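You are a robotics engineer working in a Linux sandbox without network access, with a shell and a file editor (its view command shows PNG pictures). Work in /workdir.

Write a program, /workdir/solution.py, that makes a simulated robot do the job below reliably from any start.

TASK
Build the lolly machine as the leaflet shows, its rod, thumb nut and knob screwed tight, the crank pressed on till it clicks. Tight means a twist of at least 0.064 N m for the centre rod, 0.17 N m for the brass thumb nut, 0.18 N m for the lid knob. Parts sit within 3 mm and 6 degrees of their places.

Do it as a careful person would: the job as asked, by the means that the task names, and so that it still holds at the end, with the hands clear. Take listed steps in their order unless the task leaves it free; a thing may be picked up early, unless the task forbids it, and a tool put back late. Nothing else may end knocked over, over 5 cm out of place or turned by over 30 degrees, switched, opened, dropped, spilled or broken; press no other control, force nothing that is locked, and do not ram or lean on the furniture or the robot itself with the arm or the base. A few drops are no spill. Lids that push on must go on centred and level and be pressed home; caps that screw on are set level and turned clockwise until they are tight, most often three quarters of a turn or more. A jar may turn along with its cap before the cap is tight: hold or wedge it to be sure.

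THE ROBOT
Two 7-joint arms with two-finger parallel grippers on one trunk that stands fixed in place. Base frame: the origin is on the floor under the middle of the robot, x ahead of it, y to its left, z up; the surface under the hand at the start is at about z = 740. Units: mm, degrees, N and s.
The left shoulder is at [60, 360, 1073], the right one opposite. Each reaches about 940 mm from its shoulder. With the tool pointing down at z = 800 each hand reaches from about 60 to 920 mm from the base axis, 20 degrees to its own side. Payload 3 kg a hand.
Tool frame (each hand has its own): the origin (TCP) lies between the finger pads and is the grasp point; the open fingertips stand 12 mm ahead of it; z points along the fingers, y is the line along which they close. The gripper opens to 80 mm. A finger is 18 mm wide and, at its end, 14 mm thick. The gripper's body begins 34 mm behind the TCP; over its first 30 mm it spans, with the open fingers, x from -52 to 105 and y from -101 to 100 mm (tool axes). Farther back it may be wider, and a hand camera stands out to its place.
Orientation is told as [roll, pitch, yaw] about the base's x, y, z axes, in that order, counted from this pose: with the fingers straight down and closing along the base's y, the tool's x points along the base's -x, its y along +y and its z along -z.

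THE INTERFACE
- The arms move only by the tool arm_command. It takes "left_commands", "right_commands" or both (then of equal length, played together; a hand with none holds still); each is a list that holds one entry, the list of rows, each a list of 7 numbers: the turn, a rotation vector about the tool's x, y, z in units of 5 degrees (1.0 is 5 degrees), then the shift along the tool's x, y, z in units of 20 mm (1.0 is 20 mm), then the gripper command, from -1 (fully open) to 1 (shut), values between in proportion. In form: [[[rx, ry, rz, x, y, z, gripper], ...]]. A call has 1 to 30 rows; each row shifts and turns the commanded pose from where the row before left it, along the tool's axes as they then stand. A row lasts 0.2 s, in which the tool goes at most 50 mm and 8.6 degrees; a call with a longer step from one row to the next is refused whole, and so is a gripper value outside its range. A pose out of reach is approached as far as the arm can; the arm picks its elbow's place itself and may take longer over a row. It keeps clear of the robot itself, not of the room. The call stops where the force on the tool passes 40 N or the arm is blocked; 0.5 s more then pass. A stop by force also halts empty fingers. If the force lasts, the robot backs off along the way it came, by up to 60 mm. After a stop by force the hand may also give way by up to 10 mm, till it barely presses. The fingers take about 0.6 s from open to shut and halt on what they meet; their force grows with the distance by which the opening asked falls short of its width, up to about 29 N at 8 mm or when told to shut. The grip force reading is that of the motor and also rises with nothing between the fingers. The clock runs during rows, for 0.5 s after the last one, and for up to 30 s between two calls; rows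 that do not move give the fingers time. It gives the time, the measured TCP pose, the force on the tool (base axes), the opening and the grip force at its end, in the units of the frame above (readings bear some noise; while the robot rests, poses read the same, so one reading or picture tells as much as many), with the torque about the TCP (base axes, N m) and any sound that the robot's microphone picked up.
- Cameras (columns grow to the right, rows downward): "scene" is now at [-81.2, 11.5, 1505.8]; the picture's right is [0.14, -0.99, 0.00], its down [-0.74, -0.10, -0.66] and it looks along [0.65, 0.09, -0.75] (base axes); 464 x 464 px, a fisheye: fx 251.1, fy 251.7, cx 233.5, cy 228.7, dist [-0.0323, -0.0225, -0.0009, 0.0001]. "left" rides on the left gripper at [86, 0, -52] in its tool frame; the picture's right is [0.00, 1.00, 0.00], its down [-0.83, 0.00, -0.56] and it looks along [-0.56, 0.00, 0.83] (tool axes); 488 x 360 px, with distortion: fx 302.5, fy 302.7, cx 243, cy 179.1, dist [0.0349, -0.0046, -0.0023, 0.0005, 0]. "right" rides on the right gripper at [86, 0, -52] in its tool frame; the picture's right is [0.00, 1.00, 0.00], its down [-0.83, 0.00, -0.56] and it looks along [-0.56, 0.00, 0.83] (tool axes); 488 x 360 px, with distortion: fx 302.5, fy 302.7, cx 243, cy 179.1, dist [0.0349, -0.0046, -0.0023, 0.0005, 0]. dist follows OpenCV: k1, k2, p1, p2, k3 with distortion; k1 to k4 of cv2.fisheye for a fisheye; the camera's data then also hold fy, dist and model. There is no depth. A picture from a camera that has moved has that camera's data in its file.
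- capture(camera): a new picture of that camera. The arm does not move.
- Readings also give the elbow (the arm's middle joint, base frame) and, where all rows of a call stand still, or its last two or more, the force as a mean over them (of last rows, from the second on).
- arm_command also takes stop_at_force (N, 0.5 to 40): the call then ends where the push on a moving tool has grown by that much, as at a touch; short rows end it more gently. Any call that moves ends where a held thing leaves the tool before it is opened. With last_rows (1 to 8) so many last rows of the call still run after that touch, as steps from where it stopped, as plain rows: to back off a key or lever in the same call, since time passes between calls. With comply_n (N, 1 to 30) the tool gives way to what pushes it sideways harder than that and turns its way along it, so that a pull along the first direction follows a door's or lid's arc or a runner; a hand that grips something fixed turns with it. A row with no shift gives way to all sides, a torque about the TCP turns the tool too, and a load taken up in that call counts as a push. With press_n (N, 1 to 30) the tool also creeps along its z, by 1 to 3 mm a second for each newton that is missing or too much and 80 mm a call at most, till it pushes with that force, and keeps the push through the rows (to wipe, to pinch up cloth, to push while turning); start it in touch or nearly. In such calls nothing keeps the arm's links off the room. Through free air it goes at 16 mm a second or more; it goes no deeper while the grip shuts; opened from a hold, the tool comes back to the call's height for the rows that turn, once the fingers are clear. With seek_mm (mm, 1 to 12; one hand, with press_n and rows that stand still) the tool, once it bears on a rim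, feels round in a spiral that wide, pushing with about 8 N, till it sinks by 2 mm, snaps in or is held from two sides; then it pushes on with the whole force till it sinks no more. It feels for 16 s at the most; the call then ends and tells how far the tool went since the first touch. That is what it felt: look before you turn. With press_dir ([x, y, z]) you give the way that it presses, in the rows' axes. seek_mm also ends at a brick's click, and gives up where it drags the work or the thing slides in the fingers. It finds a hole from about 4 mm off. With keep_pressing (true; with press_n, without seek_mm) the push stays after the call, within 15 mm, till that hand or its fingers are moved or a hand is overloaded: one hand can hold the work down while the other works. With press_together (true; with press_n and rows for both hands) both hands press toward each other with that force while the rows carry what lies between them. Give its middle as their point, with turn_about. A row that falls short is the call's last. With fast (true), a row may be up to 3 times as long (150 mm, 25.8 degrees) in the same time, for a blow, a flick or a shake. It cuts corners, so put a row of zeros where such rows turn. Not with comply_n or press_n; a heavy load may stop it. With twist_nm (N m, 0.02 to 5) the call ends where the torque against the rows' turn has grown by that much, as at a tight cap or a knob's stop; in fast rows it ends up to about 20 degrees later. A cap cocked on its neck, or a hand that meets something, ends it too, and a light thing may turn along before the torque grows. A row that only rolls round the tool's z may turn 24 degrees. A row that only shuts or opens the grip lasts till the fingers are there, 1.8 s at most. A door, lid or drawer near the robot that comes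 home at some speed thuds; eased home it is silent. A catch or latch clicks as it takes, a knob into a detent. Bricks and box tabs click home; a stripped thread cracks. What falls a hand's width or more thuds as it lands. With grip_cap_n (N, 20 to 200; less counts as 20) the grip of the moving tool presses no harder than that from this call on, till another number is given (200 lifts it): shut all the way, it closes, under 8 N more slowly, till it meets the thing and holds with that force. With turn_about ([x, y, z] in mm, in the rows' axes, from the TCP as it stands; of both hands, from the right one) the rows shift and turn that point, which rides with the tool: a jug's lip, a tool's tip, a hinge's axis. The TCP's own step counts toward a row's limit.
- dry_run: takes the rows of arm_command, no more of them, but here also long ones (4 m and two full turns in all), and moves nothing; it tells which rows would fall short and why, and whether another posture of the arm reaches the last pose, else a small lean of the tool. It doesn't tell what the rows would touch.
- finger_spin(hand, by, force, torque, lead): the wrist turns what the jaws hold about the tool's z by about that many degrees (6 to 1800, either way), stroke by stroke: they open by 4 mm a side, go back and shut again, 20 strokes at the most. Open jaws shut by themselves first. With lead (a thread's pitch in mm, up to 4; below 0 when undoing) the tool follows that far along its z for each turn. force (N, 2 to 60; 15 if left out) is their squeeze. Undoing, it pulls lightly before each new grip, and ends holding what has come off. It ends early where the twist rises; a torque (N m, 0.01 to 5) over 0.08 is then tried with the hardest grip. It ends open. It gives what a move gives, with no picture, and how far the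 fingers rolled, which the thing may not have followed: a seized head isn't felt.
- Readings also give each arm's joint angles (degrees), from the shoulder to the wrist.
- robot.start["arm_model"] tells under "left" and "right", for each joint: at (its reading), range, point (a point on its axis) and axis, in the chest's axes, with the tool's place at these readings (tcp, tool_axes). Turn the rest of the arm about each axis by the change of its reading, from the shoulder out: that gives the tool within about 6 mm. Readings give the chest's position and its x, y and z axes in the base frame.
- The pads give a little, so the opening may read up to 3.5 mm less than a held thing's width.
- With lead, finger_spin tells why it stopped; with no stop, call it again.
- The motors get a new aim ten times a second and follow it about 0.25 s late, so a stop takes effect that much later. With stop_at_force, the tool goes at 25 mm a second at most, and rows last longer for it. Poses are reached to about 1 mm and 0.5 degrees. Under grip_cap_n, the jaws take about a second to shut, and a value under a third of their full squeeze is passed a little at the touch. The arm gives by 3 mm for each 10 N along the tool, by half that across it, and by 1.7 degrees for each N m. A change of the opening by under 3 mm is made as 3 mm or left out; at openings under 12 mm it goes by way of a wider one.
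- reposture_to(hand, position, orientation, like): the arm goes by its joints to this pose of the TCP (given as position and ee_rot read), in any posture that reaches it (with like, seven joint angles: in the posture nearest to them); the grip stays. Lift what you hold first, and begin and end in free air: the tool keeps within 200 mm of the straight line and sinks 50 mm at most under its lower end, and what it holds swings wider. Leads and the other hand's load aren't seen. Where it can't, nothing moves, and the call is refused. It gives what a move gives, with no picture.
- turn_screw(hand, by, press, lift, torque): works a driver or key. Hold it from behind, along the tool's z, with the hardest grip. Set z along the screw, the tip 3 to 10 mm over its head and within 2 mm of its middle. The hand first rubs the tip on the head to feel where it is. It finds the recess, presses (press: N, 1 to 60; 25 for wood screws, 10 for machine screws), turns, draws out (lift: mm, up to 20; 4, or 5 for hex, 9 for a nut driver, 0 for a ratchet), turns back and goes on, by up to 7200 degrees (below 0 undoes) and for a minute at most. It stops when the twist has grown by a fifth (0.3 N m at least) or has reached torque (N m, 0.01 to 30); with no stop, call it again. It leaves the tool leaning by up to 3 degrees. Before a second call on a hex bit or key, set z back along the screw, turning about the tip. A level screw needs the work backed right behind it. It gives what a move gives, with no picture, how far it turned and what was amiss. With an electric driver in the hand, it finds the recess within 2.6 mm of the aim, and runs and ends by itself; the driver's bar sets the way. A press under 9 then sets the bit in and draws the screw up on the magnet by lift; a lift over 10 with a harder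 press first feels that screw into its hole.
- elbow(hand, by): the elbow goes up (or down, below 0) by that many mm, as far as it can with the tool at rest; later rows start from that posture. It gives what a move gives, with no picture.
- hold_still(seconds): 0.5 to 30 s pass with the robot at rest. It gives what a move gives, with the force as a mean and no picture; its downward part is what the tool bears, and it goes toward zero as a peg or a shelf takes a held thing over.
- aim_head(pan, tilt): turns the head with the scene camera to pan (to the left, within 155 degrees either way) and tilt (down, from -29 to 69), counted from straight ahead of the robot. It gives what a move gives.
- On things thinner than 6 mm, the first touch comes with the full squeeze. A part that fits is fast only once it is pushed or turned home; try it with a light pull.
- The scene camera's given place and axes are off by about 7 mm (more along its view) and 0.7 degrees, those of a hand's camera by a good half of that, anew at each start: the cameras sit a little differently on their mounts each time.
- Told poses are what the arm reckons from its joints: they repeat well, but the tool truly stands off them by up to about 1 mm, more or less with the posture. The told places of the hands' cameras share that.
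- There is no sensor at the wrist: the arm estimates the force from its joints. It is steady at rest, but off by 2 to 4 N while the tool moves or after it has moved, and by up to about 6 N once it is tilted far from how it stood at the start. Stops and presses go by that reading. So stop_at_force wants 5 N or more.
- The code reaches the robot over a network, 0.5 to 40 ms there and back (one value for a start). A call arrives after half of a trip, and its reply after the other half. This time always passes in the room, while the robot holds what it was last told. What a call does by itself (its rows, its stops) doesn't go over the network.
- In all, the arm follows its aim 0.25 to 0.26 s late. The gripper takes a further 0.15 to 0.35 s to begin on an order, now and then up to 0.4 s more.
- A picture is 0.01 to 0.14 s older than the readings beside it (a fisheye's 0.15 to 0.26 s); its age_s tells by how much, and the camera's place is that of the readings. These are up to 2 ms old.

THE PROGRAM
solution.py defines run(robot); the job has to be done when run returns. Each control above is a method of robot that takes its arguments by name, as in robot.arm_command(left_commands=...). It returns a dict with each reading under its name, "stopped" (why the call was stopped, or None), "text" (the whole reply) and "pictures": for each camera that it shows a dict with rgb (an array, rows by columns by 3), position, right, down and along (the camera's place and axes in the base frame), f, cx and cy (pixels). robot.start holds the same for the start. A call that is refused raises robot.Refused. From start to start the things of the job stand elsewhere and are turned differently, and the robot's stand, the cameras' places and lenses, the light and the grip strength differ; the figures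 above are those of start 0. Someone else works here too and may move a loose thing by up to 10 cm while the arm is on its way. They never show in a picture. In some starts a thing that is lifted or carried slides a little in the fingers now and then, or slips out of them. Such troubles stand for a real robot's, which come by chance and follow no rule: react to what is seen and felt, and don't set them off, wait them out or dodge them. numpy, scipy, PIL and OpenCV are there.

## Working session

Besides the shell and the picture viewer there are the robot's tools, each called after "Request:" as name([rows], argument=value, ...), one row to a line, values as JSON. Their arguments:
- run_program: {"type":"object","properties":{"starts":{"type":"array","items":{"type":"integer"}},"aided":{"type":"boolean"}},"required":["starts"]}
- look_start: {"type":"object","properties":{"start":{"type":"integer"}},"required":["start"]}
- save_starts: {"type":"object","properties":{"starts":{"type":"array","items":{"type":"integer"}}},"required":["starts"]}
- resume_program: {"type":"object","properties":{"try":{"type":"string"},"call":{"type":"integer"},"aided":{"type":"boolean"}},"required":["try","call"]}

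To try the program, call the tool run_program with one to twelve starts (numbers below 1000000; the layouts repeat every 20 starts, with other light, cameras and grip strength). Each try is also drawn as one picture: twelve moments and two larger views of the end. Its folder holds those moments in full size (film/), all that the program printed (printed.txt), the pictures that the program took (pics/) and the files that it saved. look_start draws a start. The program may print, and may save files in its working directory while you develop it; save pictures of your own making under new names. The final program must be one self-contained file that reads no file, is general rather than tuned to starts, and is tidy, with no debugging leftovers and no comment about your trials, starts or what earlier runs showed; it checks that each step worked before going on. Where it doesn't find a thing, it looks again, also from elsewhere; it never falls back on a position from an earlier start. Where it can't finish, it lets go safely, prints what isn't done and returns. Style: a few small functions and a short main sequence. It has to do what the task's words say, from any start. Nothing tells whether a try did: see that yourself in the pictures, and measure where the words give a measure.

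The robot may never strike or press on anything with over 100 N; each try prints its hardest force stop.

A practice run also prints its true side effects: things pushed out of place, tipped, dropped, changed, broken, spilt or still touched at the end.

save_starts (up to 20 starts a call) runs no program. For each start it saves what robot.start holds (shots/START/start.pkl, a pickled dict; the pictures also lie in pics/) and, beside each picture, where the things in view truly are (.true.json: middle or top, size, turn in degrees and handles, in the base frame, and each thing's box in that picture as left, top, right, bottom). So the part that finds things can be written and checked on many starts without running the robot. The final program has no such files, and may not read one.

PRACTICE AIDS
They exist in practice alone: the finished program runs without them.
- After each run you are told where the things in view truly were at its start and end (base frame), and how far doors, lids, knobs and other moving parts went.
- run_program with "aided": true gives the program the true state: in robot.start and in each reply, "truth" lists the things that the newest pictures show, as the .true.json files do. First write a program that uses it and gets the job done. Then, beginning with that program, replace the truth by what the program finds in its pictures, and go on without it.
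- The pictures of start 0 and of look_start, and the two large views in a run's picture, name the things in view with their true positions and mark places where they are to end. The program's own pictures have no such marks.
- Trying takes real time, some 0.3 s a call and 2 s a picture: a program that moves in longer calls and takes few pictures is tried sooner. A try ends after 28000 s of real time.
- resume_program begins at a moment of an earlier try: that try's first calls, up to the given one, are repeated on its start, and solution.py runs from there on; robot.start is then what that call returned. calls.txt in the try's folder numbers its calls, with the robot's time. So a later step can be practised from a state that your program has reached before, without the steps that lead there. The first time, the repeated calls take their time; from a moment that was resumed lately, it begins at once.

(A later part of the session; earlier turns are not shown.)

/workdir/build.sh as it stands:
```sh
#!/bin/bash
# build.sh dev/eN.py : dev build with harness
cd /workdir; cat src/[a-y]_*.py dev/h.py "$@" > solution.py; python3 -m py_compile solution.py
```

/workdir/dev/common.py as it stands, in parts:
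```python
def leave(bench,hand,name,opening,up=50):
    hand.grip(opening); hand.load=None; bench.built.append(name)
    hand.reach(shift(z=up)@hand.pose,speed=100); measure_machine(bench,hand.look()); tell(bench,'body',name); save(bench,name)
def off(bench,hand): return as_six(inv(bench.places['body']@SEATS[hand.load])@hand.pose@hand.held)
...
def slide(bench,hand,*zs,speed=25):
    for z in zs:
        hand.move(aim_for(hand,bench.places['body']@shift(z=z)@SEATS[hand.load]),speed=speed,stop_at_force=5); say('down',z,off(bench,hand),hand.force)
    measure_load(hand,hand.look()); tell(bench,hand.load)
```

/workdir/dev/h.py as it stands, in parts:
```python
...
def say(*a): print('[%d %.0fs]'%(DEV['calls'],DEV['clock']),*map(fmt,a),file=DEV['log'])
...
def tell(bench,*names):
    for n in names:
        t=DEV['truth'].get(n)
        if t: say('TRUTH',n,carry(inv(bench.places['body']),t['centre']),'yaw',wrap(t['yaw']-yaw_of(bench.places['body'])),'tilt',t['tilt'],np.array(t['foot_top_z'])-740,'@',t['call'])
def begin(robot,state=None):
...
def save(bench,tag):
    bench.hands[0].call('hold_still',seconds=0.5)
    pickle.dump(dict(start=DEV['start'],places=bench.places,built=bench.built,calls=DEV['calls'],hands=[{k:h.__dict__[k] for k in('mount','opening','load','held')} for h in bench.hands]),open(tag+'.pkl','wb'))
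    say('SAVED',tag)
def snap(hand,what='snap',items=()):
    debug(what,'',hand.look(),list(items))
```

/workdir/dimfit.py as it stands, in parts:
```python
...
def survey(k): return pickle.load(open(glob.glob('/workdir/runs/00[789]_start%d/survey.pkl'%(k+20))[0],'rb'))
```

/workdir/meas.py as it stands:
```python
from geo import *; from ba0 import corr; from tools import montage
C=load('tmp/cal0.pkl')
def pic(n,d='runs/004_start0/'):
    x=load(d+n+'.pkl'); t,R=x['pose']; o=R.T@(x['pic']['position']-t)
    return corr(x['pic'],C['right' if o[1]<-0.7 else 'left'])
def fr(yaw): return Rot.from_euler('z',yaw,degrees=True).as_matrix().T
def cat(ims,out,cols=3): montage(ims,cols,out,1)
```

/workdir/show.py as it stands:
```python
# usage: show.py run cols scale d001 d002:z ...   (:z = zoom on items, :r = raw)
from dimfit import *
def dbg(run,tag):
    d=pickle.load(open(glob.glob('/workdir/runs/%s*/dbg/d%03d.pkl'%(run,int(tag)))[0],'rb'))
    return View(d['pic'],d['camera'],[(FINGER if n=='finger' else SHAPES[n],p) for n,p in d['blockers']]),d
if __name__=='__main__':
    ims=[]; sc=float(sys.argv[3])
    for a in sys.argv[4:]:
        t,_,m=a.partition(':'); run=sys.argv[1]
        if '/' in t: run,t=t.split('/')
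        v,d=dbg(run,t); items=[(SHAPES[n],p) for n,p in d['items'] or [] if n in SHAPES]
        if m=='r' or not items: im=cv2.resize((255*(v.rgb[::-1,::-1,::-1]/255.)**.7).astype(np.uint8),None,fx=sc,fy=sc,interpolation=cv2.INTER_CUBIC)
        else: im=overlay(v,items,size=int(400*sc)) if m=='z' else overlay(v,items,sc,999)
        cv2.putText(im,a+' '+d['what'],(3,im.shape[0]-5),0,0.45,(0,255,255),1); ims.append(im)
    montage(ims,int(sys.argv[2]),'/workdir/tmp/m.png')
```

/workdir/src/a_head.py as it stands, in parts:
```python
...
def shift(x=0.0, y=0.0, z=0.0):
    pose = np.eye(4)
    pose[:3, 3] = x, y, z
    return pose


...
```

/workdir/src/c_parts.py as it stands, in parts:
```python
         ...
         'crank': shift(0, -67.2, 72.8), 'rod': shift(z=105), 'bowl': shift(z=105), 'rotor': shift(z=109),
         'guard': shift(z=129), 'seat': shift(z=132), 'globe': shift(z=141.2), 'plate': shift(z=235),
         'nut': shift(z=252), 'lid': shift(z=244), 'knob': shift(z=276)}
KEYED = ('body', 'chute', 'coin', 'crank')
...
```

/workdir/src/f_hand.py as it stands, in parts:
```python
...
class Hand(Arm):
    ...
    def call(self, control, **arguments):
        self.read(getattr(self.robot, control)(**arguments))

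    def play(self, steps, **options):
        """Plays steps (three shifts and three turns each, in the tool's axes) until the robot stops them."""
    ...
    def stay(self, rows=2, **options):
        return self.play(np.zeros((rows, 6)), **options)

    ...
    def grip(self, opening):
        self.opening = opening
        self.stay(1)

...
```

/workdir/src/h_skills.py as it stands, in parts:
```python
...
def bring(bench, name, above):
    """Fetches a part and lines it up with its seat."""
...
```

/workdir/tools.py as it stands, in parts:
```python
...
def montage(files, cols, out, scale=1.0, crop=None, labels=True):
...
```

```bash
cd /workdir; ./lg 029 160 | grep -v "snap\|TRUTH body"
```

```text
[291 0s] plan rotor  left 53.2
[296 504s] measure rotor d001 [ 0.52 -0.59  0.03  0.    0.   -0.  ] 0.88
[302 510s] gripped rotor  21.1 [-2.9  0.8  0.5]
[308 522s] load rotor d002 [ 0.49 -0.08 -0.01  0.08  0.48  0.07] 0.62
[308 522s] machine  d003 [-0.91 -1.53  0.   -1.11] [0.66 0.   0.   0.   0.   0.42 0.12]
[312 525s] TRUTH rotor [  1.18  -0.05 309.9 ] yaw -163.09 tilt 1 [300. 321.] @ 312
[313 528s] down 130 [ -0.13   0.27 130.23  -0.     0.09 -43.65] [ 1.1  0.8 -0.1]
[314 531s] down 75 [ -0.     0.08  73.83  -0.     0.09 -43.75] [ 1.7 -0.2  0.2]
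[316 532s] load rotor d004 [ 0.5  -0.06 -0.   -0.24 -0.95 -0.17] 0.6
[316 532s] TRUTH rotor [  0.18  -0.17 192.9 ] yaw -163.09 tilt 1 [182. 203.] @ 316
[317 536s]    > arm_command stopped in row 16 (left hand): the force on the tool changed by as much as was asked; the commanded pose now lies on the row's line,
[317 536s] down 50 [  0.82   0.37  54.06   0.27  -0.63 -43.71] [ 1.3 -0.2  1.3]
[319 536s] load rotor d005 [ 0.35  0.01 -0.    0.07 -0.91  0.08] 0.57
[319 536s] TRUTH rotor [  0.18  -0.17 171.9 ] yaw -163.09 tilt 0 [162. 182.] @ 319
[323 540s] machine  d006 [ 0.24  1.    0.01 -0.19] [0.6  0.13 0.02 0.43 0.56 0.62 0.49 0.65]
[323 540s] TRUTH rotor [  0.82  -0.05 118.89] yaw -163.9 tilt 0 [109. 129.] @ 323
[324 542s] SAVED rotor
[324 542s] plan guard  right 39.97
[330 556s] measure guard d007 [-0.05 -0.47  0.01  0.    0.   -0.  ] 0.73
[336 562s] gripped guard  21.2 [-1.8  0.5  0.1]
[341 568s] load guard d008 [ 0.67  0.2  -0.    0.22 -0.98  0.34] 0.57
[341 568s] machine  d009 [ 0.81 -0.75  0.    0.82] [0.71 0.   0.   0.   0.   0.24 0.51 0.08]
[345 572s] TRUTH guard [  1.12  -0.19 308.89] yaw 60.29 tilt 1 [300. 318.] @ 345
[346 575s] down 110 [  -0.17   -0.28  110.75   -0.01    0.06 -120.95] [-1.2 -0.5  2.2]
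[347 578s] down 50 [   0.11   -0.05   49.85   -0.01    0.06 -120.95] [-2.1 -1.8  0.9]
[349 579s] load guard d010 [-0.02  0.09 -0.01  0.21  0.42  0.31] 0.56
[349 579s] TRUTH guard [  0.12  -0.3  187.89] yaw 60.29 tilt 1 [178. 197.] @ 349
[353 583s] machine  d011 [0.12 0.14 0.01 0.32] [0.49 0.56 0.23 0.45 0.56 0.53 0.69 0.06 0.48]
[353 583s] TRUTH guard [  0.    -0.43 136.87] yaw 59.96 tilt 0 [129. 146.] @ 353
[354 584s] SAVED guard
[354 584s] plan seat  right 50.16
[358 590s] measure seat d012 [ 0.29 -0.28  0.01  0.    0.    0.  ] 0.45
[364 596s] gripped seat  2.0 [-1.9  1.3  2.3]
[369 604s] load seat d013 [ 0.56 -0.01  0.01 -0.59  0.94  1.09] 0.55
[369 604s] machine  d014 [0.34 0.22 0.01 0.17] [0.49 0.   0.   0.   0.   0.54 0.36 0.44 0.67]
[373 607s] TRUTH seat [ -0.33  -0.65 310.87] yaw -168.21 tilt 1 [302. 320.] @ 373
[375 614s] down 10 [  -0.29    0.57   11.01   -0.47    0.28 -136.6 ] [-0.6  1.3  0.7]
[377 615s] load seat d015 [ 0.02  0.    0.   -0.42 -0.84  0.14] 0.38
[377 615s] TRUTH seat [  0.56   0.44 150.87] yaw -168.21 tilt 1 [142. 159.] @ 377
[378 617s]    > arm_command stopped in row 9 (right hand): the force on the tool changed by as much as was asked; the commanded pose now lies on the row's line,
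[378 617s] down -3 [   0.12    0.46    0.48   -0.08   -0.44 -137.01] [-0.7  0.4  2.2]
[380 618s] load seat d016 [0.04 0.04 0.   0.21 0.11 0.34] 0.4
[380 618s] TRUTH seat [  0.56   0.44 140.87] yaw -168.21 tilt 0 [133. 149.] @ 380
[384 623s] machine  d017 [ 0.33 -0.05 -0.   -0.34] [0.53 0.42 0.   0.39 0.35 0.54 0.05 0.5  0.62 0.35]
[384 623s] TRUTH seat [  0.23   0.49 140.87] yaw -167.87 tilt 0 [133. 149.] @ 384
[385 624s] SAVED seat
[385 624s] plan globe  right 53.99
[389 631s] measure globe d018 [-0.72 -0.8  -0.05  0.    0.   -0.  ] 0.47
[392 635s] gripped globe  58.8 [ 0.2 -0.4  3.5]
[397 642s] load globe d019 [ 0.09 -0.16  0.    0.34 -0.69 -0.08] 0.56
[397 642s] machine  d020 [0. 0. 0. 0.] [0. 0. 0. 0. 0. 0. 0. 0. 0. 0.]
[401 644s] TRUTH globe [ -0.77   0.38 351.87] yaw 75.13 tilt 1 [301. 404.] @ 401
[403 652s] down 12 [ -0.32  -1.57  10.8   -0.48   0.   179.53] [-0.8 -0.5 -0.9]
[405 652s] load globe d021 [0.1  0.1  0.01 0.12 0.08 0.15] 0.62
[405 652s] TRUTH globe [ -1.55  -1.71 201.87] yaw 75.13 tilt 1 [151. 253.] @ 405
[406 655s]    > arm_command stopped in row 9 (right hand): the force on the tool changed by as much as was asked; the commanded pose now lies on the row's line,
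[406 655s] down -3 [  0.09  -0.22   0.94   0.02   0.24 179.26] [-1.1  0.1  0.3]
[408 656s] load globe d022 [ 0.06 -0.    0.01  0.24 -0.09  0.21] 0.61
[408 656s] TRUTH globe [ -0.66  -0.61 191.87] yaw 75.13 tilt 0 [142. 242.] @ 408
[412 659s] machine  d023 [-0.63 -0.04  0.06  0.3 ] [0.   0.   0.   0.   0.   0.51 0.   0.   0.   0.   0.51]
[412 659s] TRUTH globe [ -0.04  -0.57 191.82] yaw 74.84 tilt 0 [142. 242.] @ 412
[413 660s] SAVED globe
[413 660s] plan plate  right 34.19
[417 666s] measure plate d024 [0.24 0.15 0.01 0.   0.   0.  ] 0.71
[423 672s] gripped plate  20.9 [-0.2  0.1 -0.3]
[428 680s] load plate d025 [ 1.08 -0.04  0.01 -0.09  1.08 -0.02] 0.55
[428 680s] machine  d026 [-0.31 -0.56  0.05 -0.08] [0.56 0.68 0.63 0.37 0.23 0.59 0.   0.   0.   0.36 0.58]
[432 683s] TRUTH plate [  1.17   1.08 308.77] yaw 44.92 tilt 1 [299. 318.] @ 432
[433 686s] down 12 [-0.04  0.42 10.94  0.3   0.33 44.95] [-1.7  0.7  1.9]
[435 687s] load plate d027 [-0.01  0.13  0.01  0.32  0.31  0.02] 0.48
[435 687s] TRUTH plate [  1.17   1.08 253.77] yaw 44.92 tilt 1 [245. 263.] @ 435
[436 689s]    > arm_command stopped in row 9 (right hand): the force on the tool changed by as much as was asked; the commanded pose now lies on the row's line,
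[436 689s] down -3 [ 0.56 -0.43  1.64 -0.12 -0.05 45.02] [-1.8  0.5  2.2]
[438 690s] load plate d028 [-0.09 -0.11  0.   -0.    0.64  0.01] 0.52
[438 690s] TRUTH plate [  1.27   0.09 243.77] yaw 44.92 tilt 0 [236. 253.] @ 438
[442 693s] machine  d029 [ 0.11 -0.16  0.06 -0.07] [0.52 0.   0.78 0.38 0.3  0.17 0.   0.   0.   0.   0.65 0.41]
[442 693s] TRUTH plate [  1.16   0.25 243.71] yaw 44.99 tilt 0 [236. 253.] @ 442
[443 694s] SAVED plate
[443 694s] plan nut  left 23.36
[449 707s] measure nut d030 [ 0.75 -0.05  0.    0.    0.   -0.  ] 0.77
[455 713s] gripped nut  21.8 [0.7 1.7 0.5]
[460 722s] load nut d031 [ 0.22 -0.07  0.   -0.07 -0.13  0.  ] 0.72
[460 722s] machine  d032 [ 1.35  0.7   0.04 -1.53] [0.45 0.54 0.76 0.3  0.39 0.73 0.   0.   0.   0.   0.34 0.64]
[464 725s] TRUTH nut [ -0.18  -0.46 305.67] yaw -81.48 tilt 0 [299. 314.] @ 464
[465 727s]    > arm_command stopped in row 10 (left hand): the force on the tool changed by as much as was asked; the commanded pose now lies on the row's line,
[465 727s] down 0 [ -0.41   0.17  35.97   0.24  -0.26 -13.58] [0.7 1.2 0.2]
[467 728s] load nut d033 [-0.02  0.01  0.    0.09  0.18  0.  ] 0.72
[467 728s] TRUTH nut [ -0.18  -0.46 294.67] yaw -81.48 tilt 0 [288. 302.] @ 467
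[468 729s] SAVED nut0
```

```bash
cd /workdir
sed -i "s/'seat': shift(z=132), 'globe': shift(z=141.2), 'plate': shift(z=235)/'seat': shift(z=132.8), 'globe': shift(z=141.9), 'plate': shift(z=235.8)/; s/'nut': shift(z=252)/'nut': shift(z=252.8)/" src/c_parts.py
cat > dev/e9.py <<'E'
def run(robot):
    bench=begin(robot,'029_start#/nut0.pkl'); hand=bench.hands[0]; say(hand.range)
    hand.call('finger_spin',hand=hand.side,by=360,force=30,torque=0.2,lead=1.5); hand.opening=32
    say(off(bench,hand),hand.joints); snap(hand); tell(bench,'nut')
    def roll(a,**o):
        n=int(abs(a)/24)+1; hand.play([np.array([0,0,0,0,0,a/n])]*n,**o)
    roll(-10); say(hand.joints)
    roll(-110); say(hand.joints)
    for i in range(3):
        hand.grip(0); roll(240,twist_nm=0.15); say(off(bench,hand),hand.joints,hand.force); hand.grip(32); roll(-240); hand.play([np.array([0,0,.8,0,0,0])]); say(off(bench,hand),hand.joints); snap(hand); tell(bench,'nut','body')
    save(bench,'nut1')
E
./build.sh dev/common.py dev/e9.py
```

```text
(no output)
```

Request:
resume_program(try="029_start22", call=468, aided=true)

```text
start 22: the program ran to its end; ended at 786 s after 27 calls; force stops 0; side effects: none; picture: runs/030_start22/film.png
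truly, at the start (base frame, mm): lolly machine body middle [647.0, -18.0, 798.0], turned -94.0 degrees; catch dish middle [795.0, -144.0, 749.0], turned -37.0 degrees; chute plate middle [447.0, -14.0, 752.0], turned -41.0 degrees; coin mechanism middle [496.0, 169.0, 771.0], turned -89.0 degrees; feed bowl middle [712.0, 156.0, 757.0], turned -131.0 degrees; portion rotor middle [670.0, 299.0, 750.0], turned -35.0 degrees; rotor guard middle [425.0, 176.0, 749.0], turned 3.0 degrees; globe seat middle [589.0, -395.0, 748.0], turned 45.0 degrees; clear globe middle [785.0, -305.0, 790.0], turned -35.0 degrees; globe top plate middle [721.0, -442.0, 749.0], turned 49.0 degrees; domed lid middle [668.0, -139.0, 756.0], turned 87.0 degrees; crank handle middle [602.0, 343.0, 748.0], turned 103.0 degrees; centre rod middle [506.0, 84.0, 838.0], turned -89.0 degrees; lid knob middle [569.0, -162.0, 751.0], turned -50.0 degrees; timber parts holder middle [505.0, 179.0, 757.0], turned -89.0 degrees
truly, at the end (base frame, mm): lolly machine body middle [652.0, -17.0, 798.0], turned -96.0 degrees; catch dish middle [592.0, -11.0, 757.0], turned -112.0 degrees; coin mechanism middle [616.0, -13.0, 817.0], turned -96.0 degrees; feed bowl middle [679.0, -21.0, 861.0], turned -34.0 degrees; portion rotor middle [679.0, -20.0, 859.0], turned 99.0 degrees; rotor guard middle [678.0, -21.0, 877.0], turned -37.0 degrees; globe seat middle [678.0, -20.0, 881.0], turned 95.0 degrees; clear globe middle [678.0, -21.0, 932.0], turned -21.0 degrees; globe top plate middle [678.0, -21.0, 984.0], turned -51.0 degrees; domed lid middle [668.0, -139.0, 756.0], turned 87.0 degrees; crank handle middle [601.0, -12.0, 811.0], turned -96.0 degrees; centre rod middle [678.0, -20.0, 937.0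], turned 120.0 degrees; brass thumb nut middle [678.0, -20.0, 1007.0], turned 51.0 degrees; timber parts holder middle [505.0, 181.0, 757.0], turned -89.0 degrees; lolly machine leaflet middle [983.0, 115.0, 873.0], turned -77.0 degrees
```

```bash
cd /workdir; ./lg 030 260 | grep -v "snap\|TRUTH body"; python3 show.py 029 5 0.75 6 11 17 19 23 25 29 33 030/1 030/4
```

```text
[468 0s] [[-164.  164.]
 [ -99.   99.]
 [-164.  164.]
 [   6.  174.]
 [-164.  164.]
 [ -33.  179.]
 [-209.  119.]]
[469 749s]    > finger_spin fingers rolled: 130.0 | strokes: 2 | stopped: the grip shut on nothing
[469 749s] [-0.82  0.31 31.36 -0.   -0.06 36.42] [ 16.8  36.3  21.2  73.1 -13.   72.8 -23.1]
[471 750s] TRUTH nut [ -1.17  -0.59 266.67] yaw 148.52 tilt 0 [260. 275.] @ 471
[472 750s] [ 18.   36.1  19.6  73.  -11.9  72.7 -13.5]
[473 752s] [30.1 34.7  2.  73.4 -1.2 71.7 91.4]
[475 758s] [ -1.48   1.12  31.06   0.01   0.21 -83.88] [   6.    40.4   37.9   72.4  -24.4   75.1 -138.1] [-2.2  4.1  0.9]
[478 762s] [ -0.29   0.27  30.56   0.1    0.09 156.52] [30.7 34.8  1.4 73.2 -0.9 72.1 91.1]
[480 763s] TRUTH nut [ -1.3    0.4  266.67] yaw 148.52 tilt 0 [260. 275.] @ 480
[482 769s]    > arm_command stopped in row 10 (left hand): the torque grew by the amount asked; the commanded pose is now the measured one
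[482 769s] [ -0.7    0.12  30.76   0.09   0.14 -12.68] [ 13.3  37.3  26.5  73.  -16.5  73.3 -70.4] [-0.1  1.6 -0.3]
[484 774s]    > arm_command left hand out of reach, approached as far as the arm can: row 11 (row 11: joint 7 at its end (1 is at the shoulder); short by 1.0 mm and 14.0 degrees)
[485 775s] [   0.8     0.11   29.26   -0.08    0.01 -147.08] [  72.2   84.9 -107.6   68.3   91.5  108.3  118.7]
[487 776s] TRUTH nut [ -1.3    0.4  266.67] yaw 148.52 tilt 0 [260. 275.] @ 487
[489 780s] [  0.63  -0.74  29.16   0.13   0.22 -27.18] [  72.9   83.8 -106.1   68.8   89.8  107.  -121.5] [-0.3  1.8 -0.2]
[492 785s] [   0.26   -0.4    29.06   -0.03    0.3  -146.98] [  72.9   83.8 -106.1   68.9   89.8  107.   118.5]
[494 785s] TRUTH nut [ -1.17  -0.59 266.67] yaw 148.52 tilt 0 [260. 275.] @ 494
[495 786s] SAVED nut1
```

View /workdir/tmp/m.png

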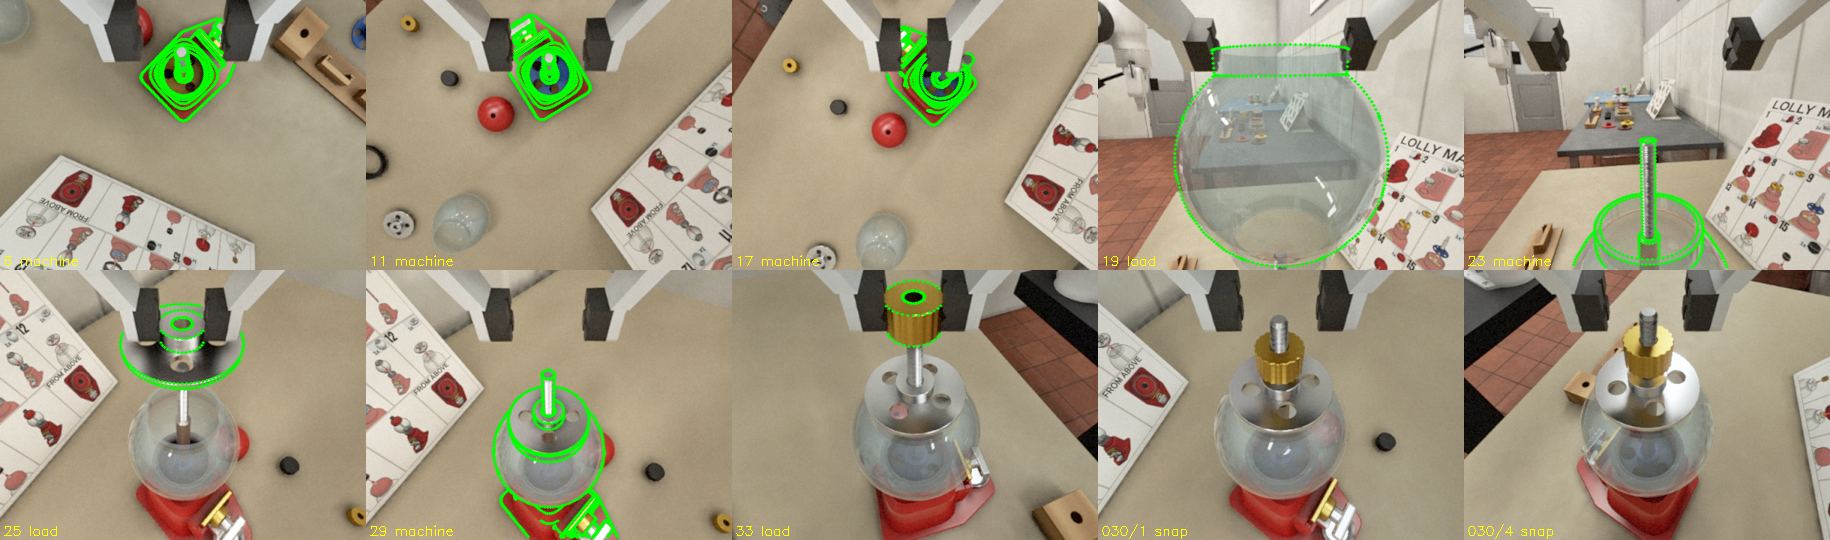

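```bash
cd /workdir
cat >> dev/common.py <<'E'
def seek(bench,hand):
    hand.stay(3,press_n=6,seek_mm=3); say('sought',off(bench,hand),hand.force)
def spin(bench,hand,tq,lead):
    name=hand.load
    for i in range(3):
        hand.call('finger_spin',hand=hand.side,by=1080,force=25,torque=tq,lead=lead); t=hand.text; hand.opening=float(hand.width)
        say(off(bench,hand),hand.joints); snap(hand); tell(bench,name,'body')
        if 'twist' in t: break
E
cat > dev/e9.py <<'E'
def run(robot):
    bench=begin(robot,'029_start#/nut0.pkl'); hand=bench.hands[0]
    seek(bench,hand); slide(bench,hand,12); slide(bench,hand,0,speed=8); spin(bench,hand,0.25,1.25); save(bench,'nut1'); leave(bench,hand,'nut',40,up=60)
    hand=bring(bench,'lid',shift(z=57)); tell(bench,'lid'); slide(bench,hand,-3,speed=10); leave(bench,hand,'lid',80,up=70)
    hand=bring(bench,'knob',shift(z=23)); tell(bench,'knob'); slide(bench,hand,0,speed=8); save(bench,'knob0')
    if off(bench,hand)[2]>10: seek(bench,hand); slide(bench,hand,0,speed=8)
    spin(bench,hand,0.25,1.25); save(bench,'knob1'); leave(bench,hand,'knob',44,up=50)
E
./build.sh dev/common.py dev/e9.py
```

```text
(no output)
```

Request:
resume_program(try="029_start22", call=468, aided=true)

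```text
start 22: the program ran to its end; ended at 1078 s after 84 calls; force stops 0; side effects: none; picture: runs/031_start22/film.png
truly, at the start (base frame, mm): lolly machine body middle [647.0, -18.0, 798.0], turned -94.0 degrees; catch dish middle [795.0, -144.0, 749.0], turned -37.0 degrees; chute plate middle [447.0, -14.0, 752.0], turned -41.0 degrees; coin mechanism middle [496.0, 169.0, 771.0], turned -89.0 degrees; feed bowl middle [712.0, 156.0, 757.0], turned -131.0 degrees; portion rotor middle [670.0, 299.0, 750.0], turned -35.0 degrees; rotor guard middle [425.0, 176.0, 749.0], turned 3.0 degrees; globe seat middle [589.0, -395.0, 748.0], turned 45.0 degrees; clear globe middle [785.0, -305.0, 790.0], turned -35.0 degrees; globe top plate middle [721.0, -442.0, 749.0], turned 49.0 degrees; domed lid middle [668.0, -139.0, 756.0], turned 87.0 degrees; crank handle middle [602.0, 343.0, 748.0], turned 103.0 degrees; centre rod middle [506.0, 84.0, 838.0], turned -89.0 degrees; lid knob middle [569.0, -162.0, 751.0], turned -50.0 degrees; timber parts holder middle [505.0, 179.0, 757.0], turned -89.0 degrees
truly, at the end (base frame, mm): lolly machine body middle [651.0, -17.0, 798.0], turned -96.0 degrees; catch dish middle [592.0, -11.0, 757.0], turned -112.0 degrees; chute plate middle [617.0, -14.0, 780.0], turned -96.0 degrees; coin mechanism middle [615.0, -13.0, 817.0], turned -96.0 degrees; feed bowl middle [678.0, -21.0, 861.0], turned -34.0 degrees; portion rotor middle [678.0, -20.0, 859.0], turned 99.0 degrees; rotor guard middle [678.0, -20.0, 877.0], turned -36.0 degrees; globe seat middle [677.0, -20.0, 881.0], turned 96.0 degrees; clear globe middle [677.0, -20.0, 932.0], turned -21.0 degrees; globe top plate middle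 [677.0, -21.0, 984.0], turned -51.0 degrees; domed lid middle [677.0, -20.0, 996.0], turned -66.0 degrees; crank handle middle [600.0, -12.0, 811.0], turned -96.0 degrees; centre rod middle [678.0, -20.0, 937.0], turned 120.0 degrees; brass thumb nut middle [678.0, -20.0, 1000.0], turned 169.0 degrees; lid knob middle [678.0, -20.0, 1023.0], turned 162.0 degrees; timber parts holder middle [505.0, 181.0, 757.0], turned -89.0 degrees
```

```bash
cd /workdir; ./lg 031 260 | grep -v "snap"
```

```text
[469 733s]    > arm_command the left tool went since the first touch: [0.1, 0.5, -27.3] | stopped in row 3 (left hand): it sank and bears again, or is held from two sides; the commanded pose is now the measured one
[469 733s] sought [ -1.3   -0.     7.66  -0.11   0.16 -13.48] [0.1 1.5 0.7]
[470 734s]    > arm_command stopped in row 2 (left hand): the force on the tool changed by as much as was asked; the commanded pose now lies on the row's line, as far along as the tool got
[470 734s] down 12 [ -1.3    0.02   7.66  -0.01   0.15 -13.48] [ 0.4  2.1 -0.1]
[472 735s] load nut d001 [-0.16  0.43  0.    0.01  0.2   0.01] 0.56
[472 735s] TRUTH nut [ -1.17  -0.59 266.67] yaw -81.48 tilt 0 [260. 275.] @ 472
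[473 736s]    > arm_command stopped in row 4 (left hand): the force on the tool changed by as much as was asked; the commanded pose now lies on the row's line, as far along as the tool got
[473 736s] down 0 [ -1.1    0.39   7.66  -0.09   0.36 -13.49] [0.2 1.7 0.7]
[475 737s] load nut d002 [ 0.02  0.03  0.    0.04  0.05 -0.  ] 0.57
[475 737s] TRUTH nut [ -1.3    0.4  266.67] yaw -81.48 tilt 0 [260. 275.] @ 475
[476 800s]    > finger_spin fingers rolled: 1030.0 | strokes: 7
[476 800s] [  -1.08    0.      3.96   -0.31    0.55 -143.79] [   3.    43.1   42.2   74.5  -29.1   73.3 -195.5]
[478 800s] TRUTH nut [ -1.17  -0.59 263.67] yaw -31.48 tilt 0 [257. 271.] @ 478
[478 800s] TRUTH body [ -0.74 -26.76  57.67] yaw 1.52 tilt 0 [  0. 117.] @ 478
[479 861s]    > finger_spin fingers rolled: 900.0 | strokes: 6
[479 861s] [  -1.15   -0.19    1.66    0.36    1.05 -143.89] [   3.3   42.    40.8   76.   -28.    71.4 -196. ]
[481 862s] TRUTH nut [ -1.17  -0.59 260.67] yaw 148.52 tilt 0 [254. 268.] @ 481
[481 862s] TRUTH body [ -0.61 -27.75  57.67] yaw 1.52 tilt 0 [  0. 117.] @ 481
[482 897s]    > finger_spin fingers rolled: 223.0 | strokes: 4 | stopped: the twist at the wrist rose to the torque asked for
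[482 897s] [-1.77  0.01 -0.04  0.01  0.72 18.91] [ 20.8  36.5  15.   76.2 -10.   68.7 -42. ]
[484 898s] TRUTH nut [ -1.17  -0.59 259.67] yaw -93.48 tilt 0 [253. 267.] @ 484
[484 898s] TRUTH body [ -0.61 -27.75  57.67] yaw 1.52 tilt 0 [  0. 117.] @ 484
[485 899s] SAVED nut1
[489 902s] machine  d006 [-1.55 -0.61  0.02  1.07] [0.36 0.6  0.42 0.41 0.33 0.35 0.   0.   0.   0.   0.4  0.39 0.62]
[489 902s] TRUTH body [  0.43 -27.15  57.65] yaw 0.45 tilt 0 [  0. 117.] @ 489
[489 902s] TRUTH nut [  0.38   0.01 259.65] yaw -94.55 tilt 0 [253. 267.] @ 489
[490 904s] SAVED nut
[490 904s] plan lid  right 11.08
[496 916s] measure lid d007 [-0.17 -0.18  0.04  0.    0.   -0.  ] 0.71
[502 922s] gripped lid  67.2 [-1.8  0.5  1.4]
[507 931s] load lid d008 [-1.1  -0.17 -0.    0.15 -0.57 -0.03] 0.52
[507 931s] machine  d009 [ 0.35 -0.76  0.01  0.46] [0.56 0.45 0.53 0.51 0.09 0.   0.   0.   0.   0.   0.56 0.45 0.37]
[511 934s] TRUTH lid [ -0.96   0.67 318.64] yaw 29.99 tilt 1 [302. 336.] @ 511
[513 941s] down -3 [ 0.05  0.07 -4.15  0.46 -0.44 44.61] [-0.4 -1.4  1.4]
[515 942s] load lid d010 [ 0.06  0.   -0.01 -0.26 -0.56 -0.03] 0.6
[515 942s] TRUTH lid [ -0.85  -0.33 256.64] yaw 29.99 tilt 1 [240. 274.] @ 515
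[519 946s] machine  d011 [-0.33  0.1  -0.02  0.  ] [0.66 0.58 0.33 0.5  0.19 0.37 0.   0.   0.   0.   0.53 0.   0.   0.21]
[519 946s] TRUTH body [  0.19 -26.49  57.66] yaw -0.02 tilt 0 [  0. 117.] @ 519
[519 946s] TRUTH lid [  0.36   0.67 255.66] yaw 29.98 tilt 0 [240. 272.] @ 519
[520 947s] SAVED lid
[520 947s] plan knob  right 27.46
[524 954s] measure knob d012 [ 0.3  -0.08 -0.    0.    0.   -0.  ] 0.63
[530 960s] gripped knob  26.5 [-1.2 -0.4  1.2]
[535 968s] load knob d013 [-0.69 -0.01 -0.   -0.03  0.17  0.  ] 0.54
[535 968s] machine  d014 [-0.01 -0.01 -0.02  0.24] [0.58 0.5  0.61 0.43 0.14 0.37 0.   0.   0.   0.   0.53 0.   0.   0.22]
[536 970s] TRUTH knob [  0.38   0.68 309.67] yaw -75.25 tilt 1 [299. 321.] @ 536
[537 973s] down 0 [-0.16  0.17 -0.02 -0.34 -0.18 44.94] [-0.6  0.9 -1. ]
[539 974s] load knob d015 [ 0.18 -0.01  0.   -0.05  0.72  0.  ] 0.5
[539 974s] TRUTH knob [  0.38   0.68 286.67] yaw -75.25 tilt 0 [276. 297.] @ 539
[540 975s] SAVED knob0
[541 1037s]    > finger_spin fingers rolled: 930.0 | strokes: 6
[541 1037s] [ 0.47  0.38 -3.74 -0.21  1.48 14.44] [ 35.2  30.4  -8.5  82.    5.2  67.9 107.2]
[543 1038s] TRUTH knob [  0.38   0.68 282.67] yaw 76.75 tilt 0 [273. 294.] @ 543
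[543 1038s] TRUTH body [  0.1  -26.49  57.67] yaw -0.25 tilt 0 [  0. 117.] @ 543
[544 1072s]    > finger_spin fingers rolled: 174.0 | strokes: 4 | stopped: the twist at the wrist rose to the torque asked for
[544 1072s] [  -0.61    0.23   -3.63    0.9    -0.21 -172.75] [ 14.6  31.4  18.5  81.8  -9.9  68.3 -57.3]
[546 1073s] TRUTH knob [  0.38   0.68 282.67] yaw -102.25 tilt 0 [272. 293.] @ 546
[546 1073s] TRUTH body [  0.1  -26.49  57.67] yaw -0.25 tilt 0 [  0. 117.] @ 546
[547 1074s] SAVED knob1
[551 1077s] machine  d018 [ 1.33  0.33 -0.   -1.76] [0.44 0.5  0.3  0.49 0.3  0.   0.   0.   0.   0.   0.45 0.   0.   0.26 0.17]
[551 1077s] TRUTH body [ -0.41 -26.84  57.68] yaw 1.51 tilt 0 [  0. 117.] @ 551
[551 1077s] TRUTH knob [ -0.96   0.32 282.68] yaw -100.49 tilt 0 [272. 293.] @ 551
[552 1078s] SAVED knob
```

```bash
cd /workdir
sed -i "s/'lid': shift(z=244), 'knob': shift(z=276)/'lid': shift(z=239.8), 'knob': shift(z=272)/" src/c_parts.py; python3 show.py 031 3 1.2 6:r 8 11:r 15 17:r 18:r; python3 - <<'E'
import cv2,numpy as np
a=cv2.imread('/workdir/tmp/m.png'); b=[cv2.imread('/workdir/runs/003_start16/l%s.png'%k)[::-1,::-1] for k in('22','23','11')]
b=np.hstack([cv2.resize(x[110:330,120:395],(585,468),interpolation=cv2.INTER_CUBIC) for x in b]); cv2.imwrite('/workdir/tmp/m.png',np.vstack([a[:,:1755],b]))
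E
```

```text
(no output)
```

View /workdir/tmp/m.png

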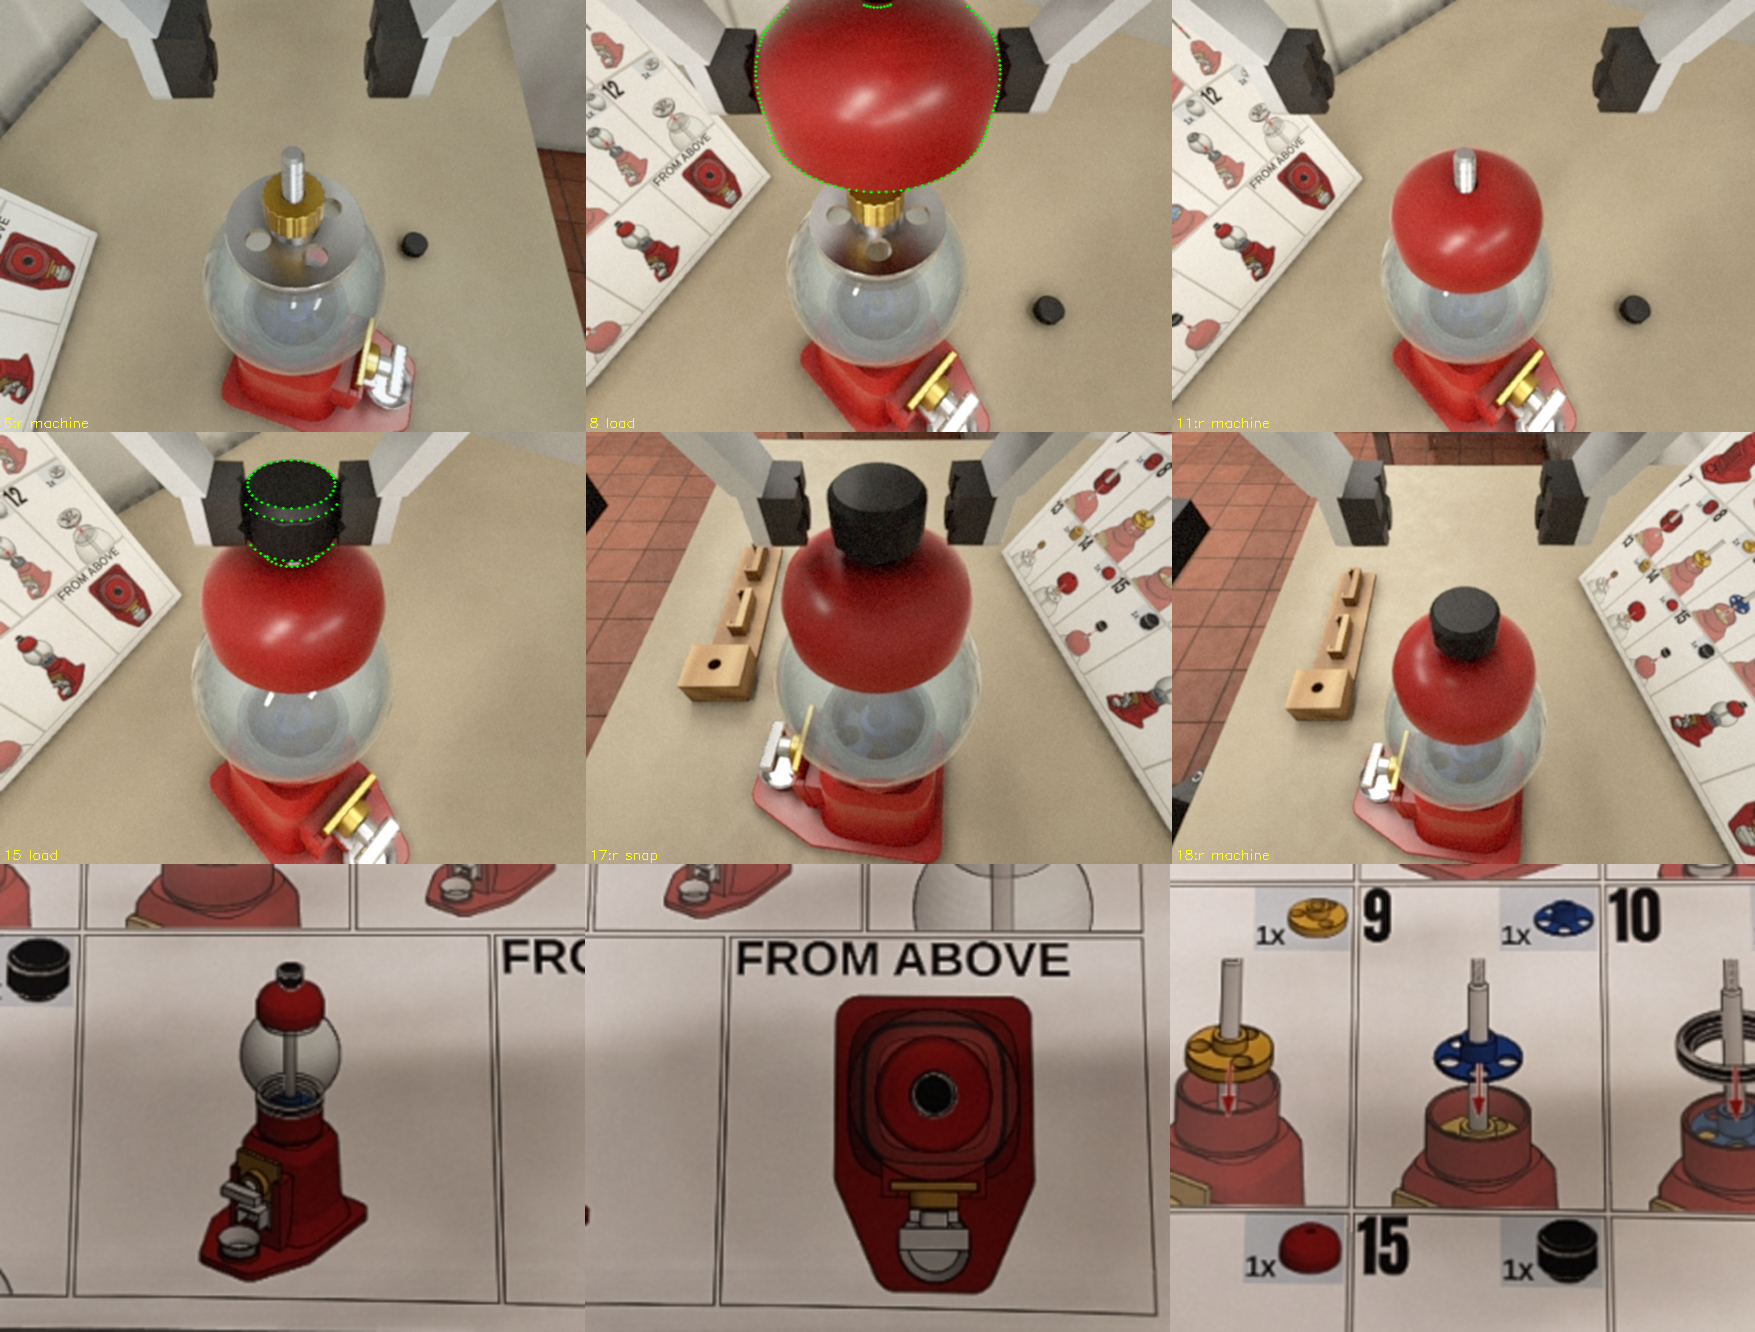

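```bash
cd /workdir && cat > tmp/x.py <<'E'
from dimfit import *
ims=[]
for k in (3,9):
    S=survey(k); D=[d for d in S['data']]
    print([(d['hand'],d['tool'][:2,3].round(),d['width']) for d in D], S.keys())
    L=[d for d in D if d['hand']=='left'][:4]; R=[d for d in D if d['hand']=='right'][:4]
    for d in (L[0],L[1],R[0],R[1],L[3],L[2],R[3],R[2]): ims.append(np.ascontiguousarray(d['pic']['rgb'][::-1,::-1,::-1]))
montage(ims,4,'tmp/m.png',0.95)
E
python3 - < tmp/x.py
```

```text
[('left', array([619., 400.]), 80.0), ('right', array([ 620., -130.]), 80.0), ('left', array([620., 131.]), 80.0), ('right', array([ 621., -399.]), 80.0), ('left', array([401., 130.]), 80.0), ('right', array([ 402., -400.]), 80.0), ('left', array([400., 398.]), 80.0), ('right', array([ 400., -132.]), 80.0), ('left', array([400., 400.]), 27.8), ('right', array([ 400., -131.]), 28.0)] dict_keys(['data', 'J', 'start'])
[('left', array([620., 400.]), 79.9), ('right', array([ 620., -130.]), 79.9), ('left', array([620., 133.]), 79.9), ('right', array([ 620., -398.]), 79.9), ('left', array([400., 132.]), 79.9), ('right', array([ 401., -400.]), 79.9), ('left', array([401., 399.]), 79.9), ('right', array([ 400., -131.]), 79.9), ('left', array([400., 400.]), 28.1), ('right', array([ 399., -130.]), 28.1)] dict_keys(['data', 'J', 'start'])
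```

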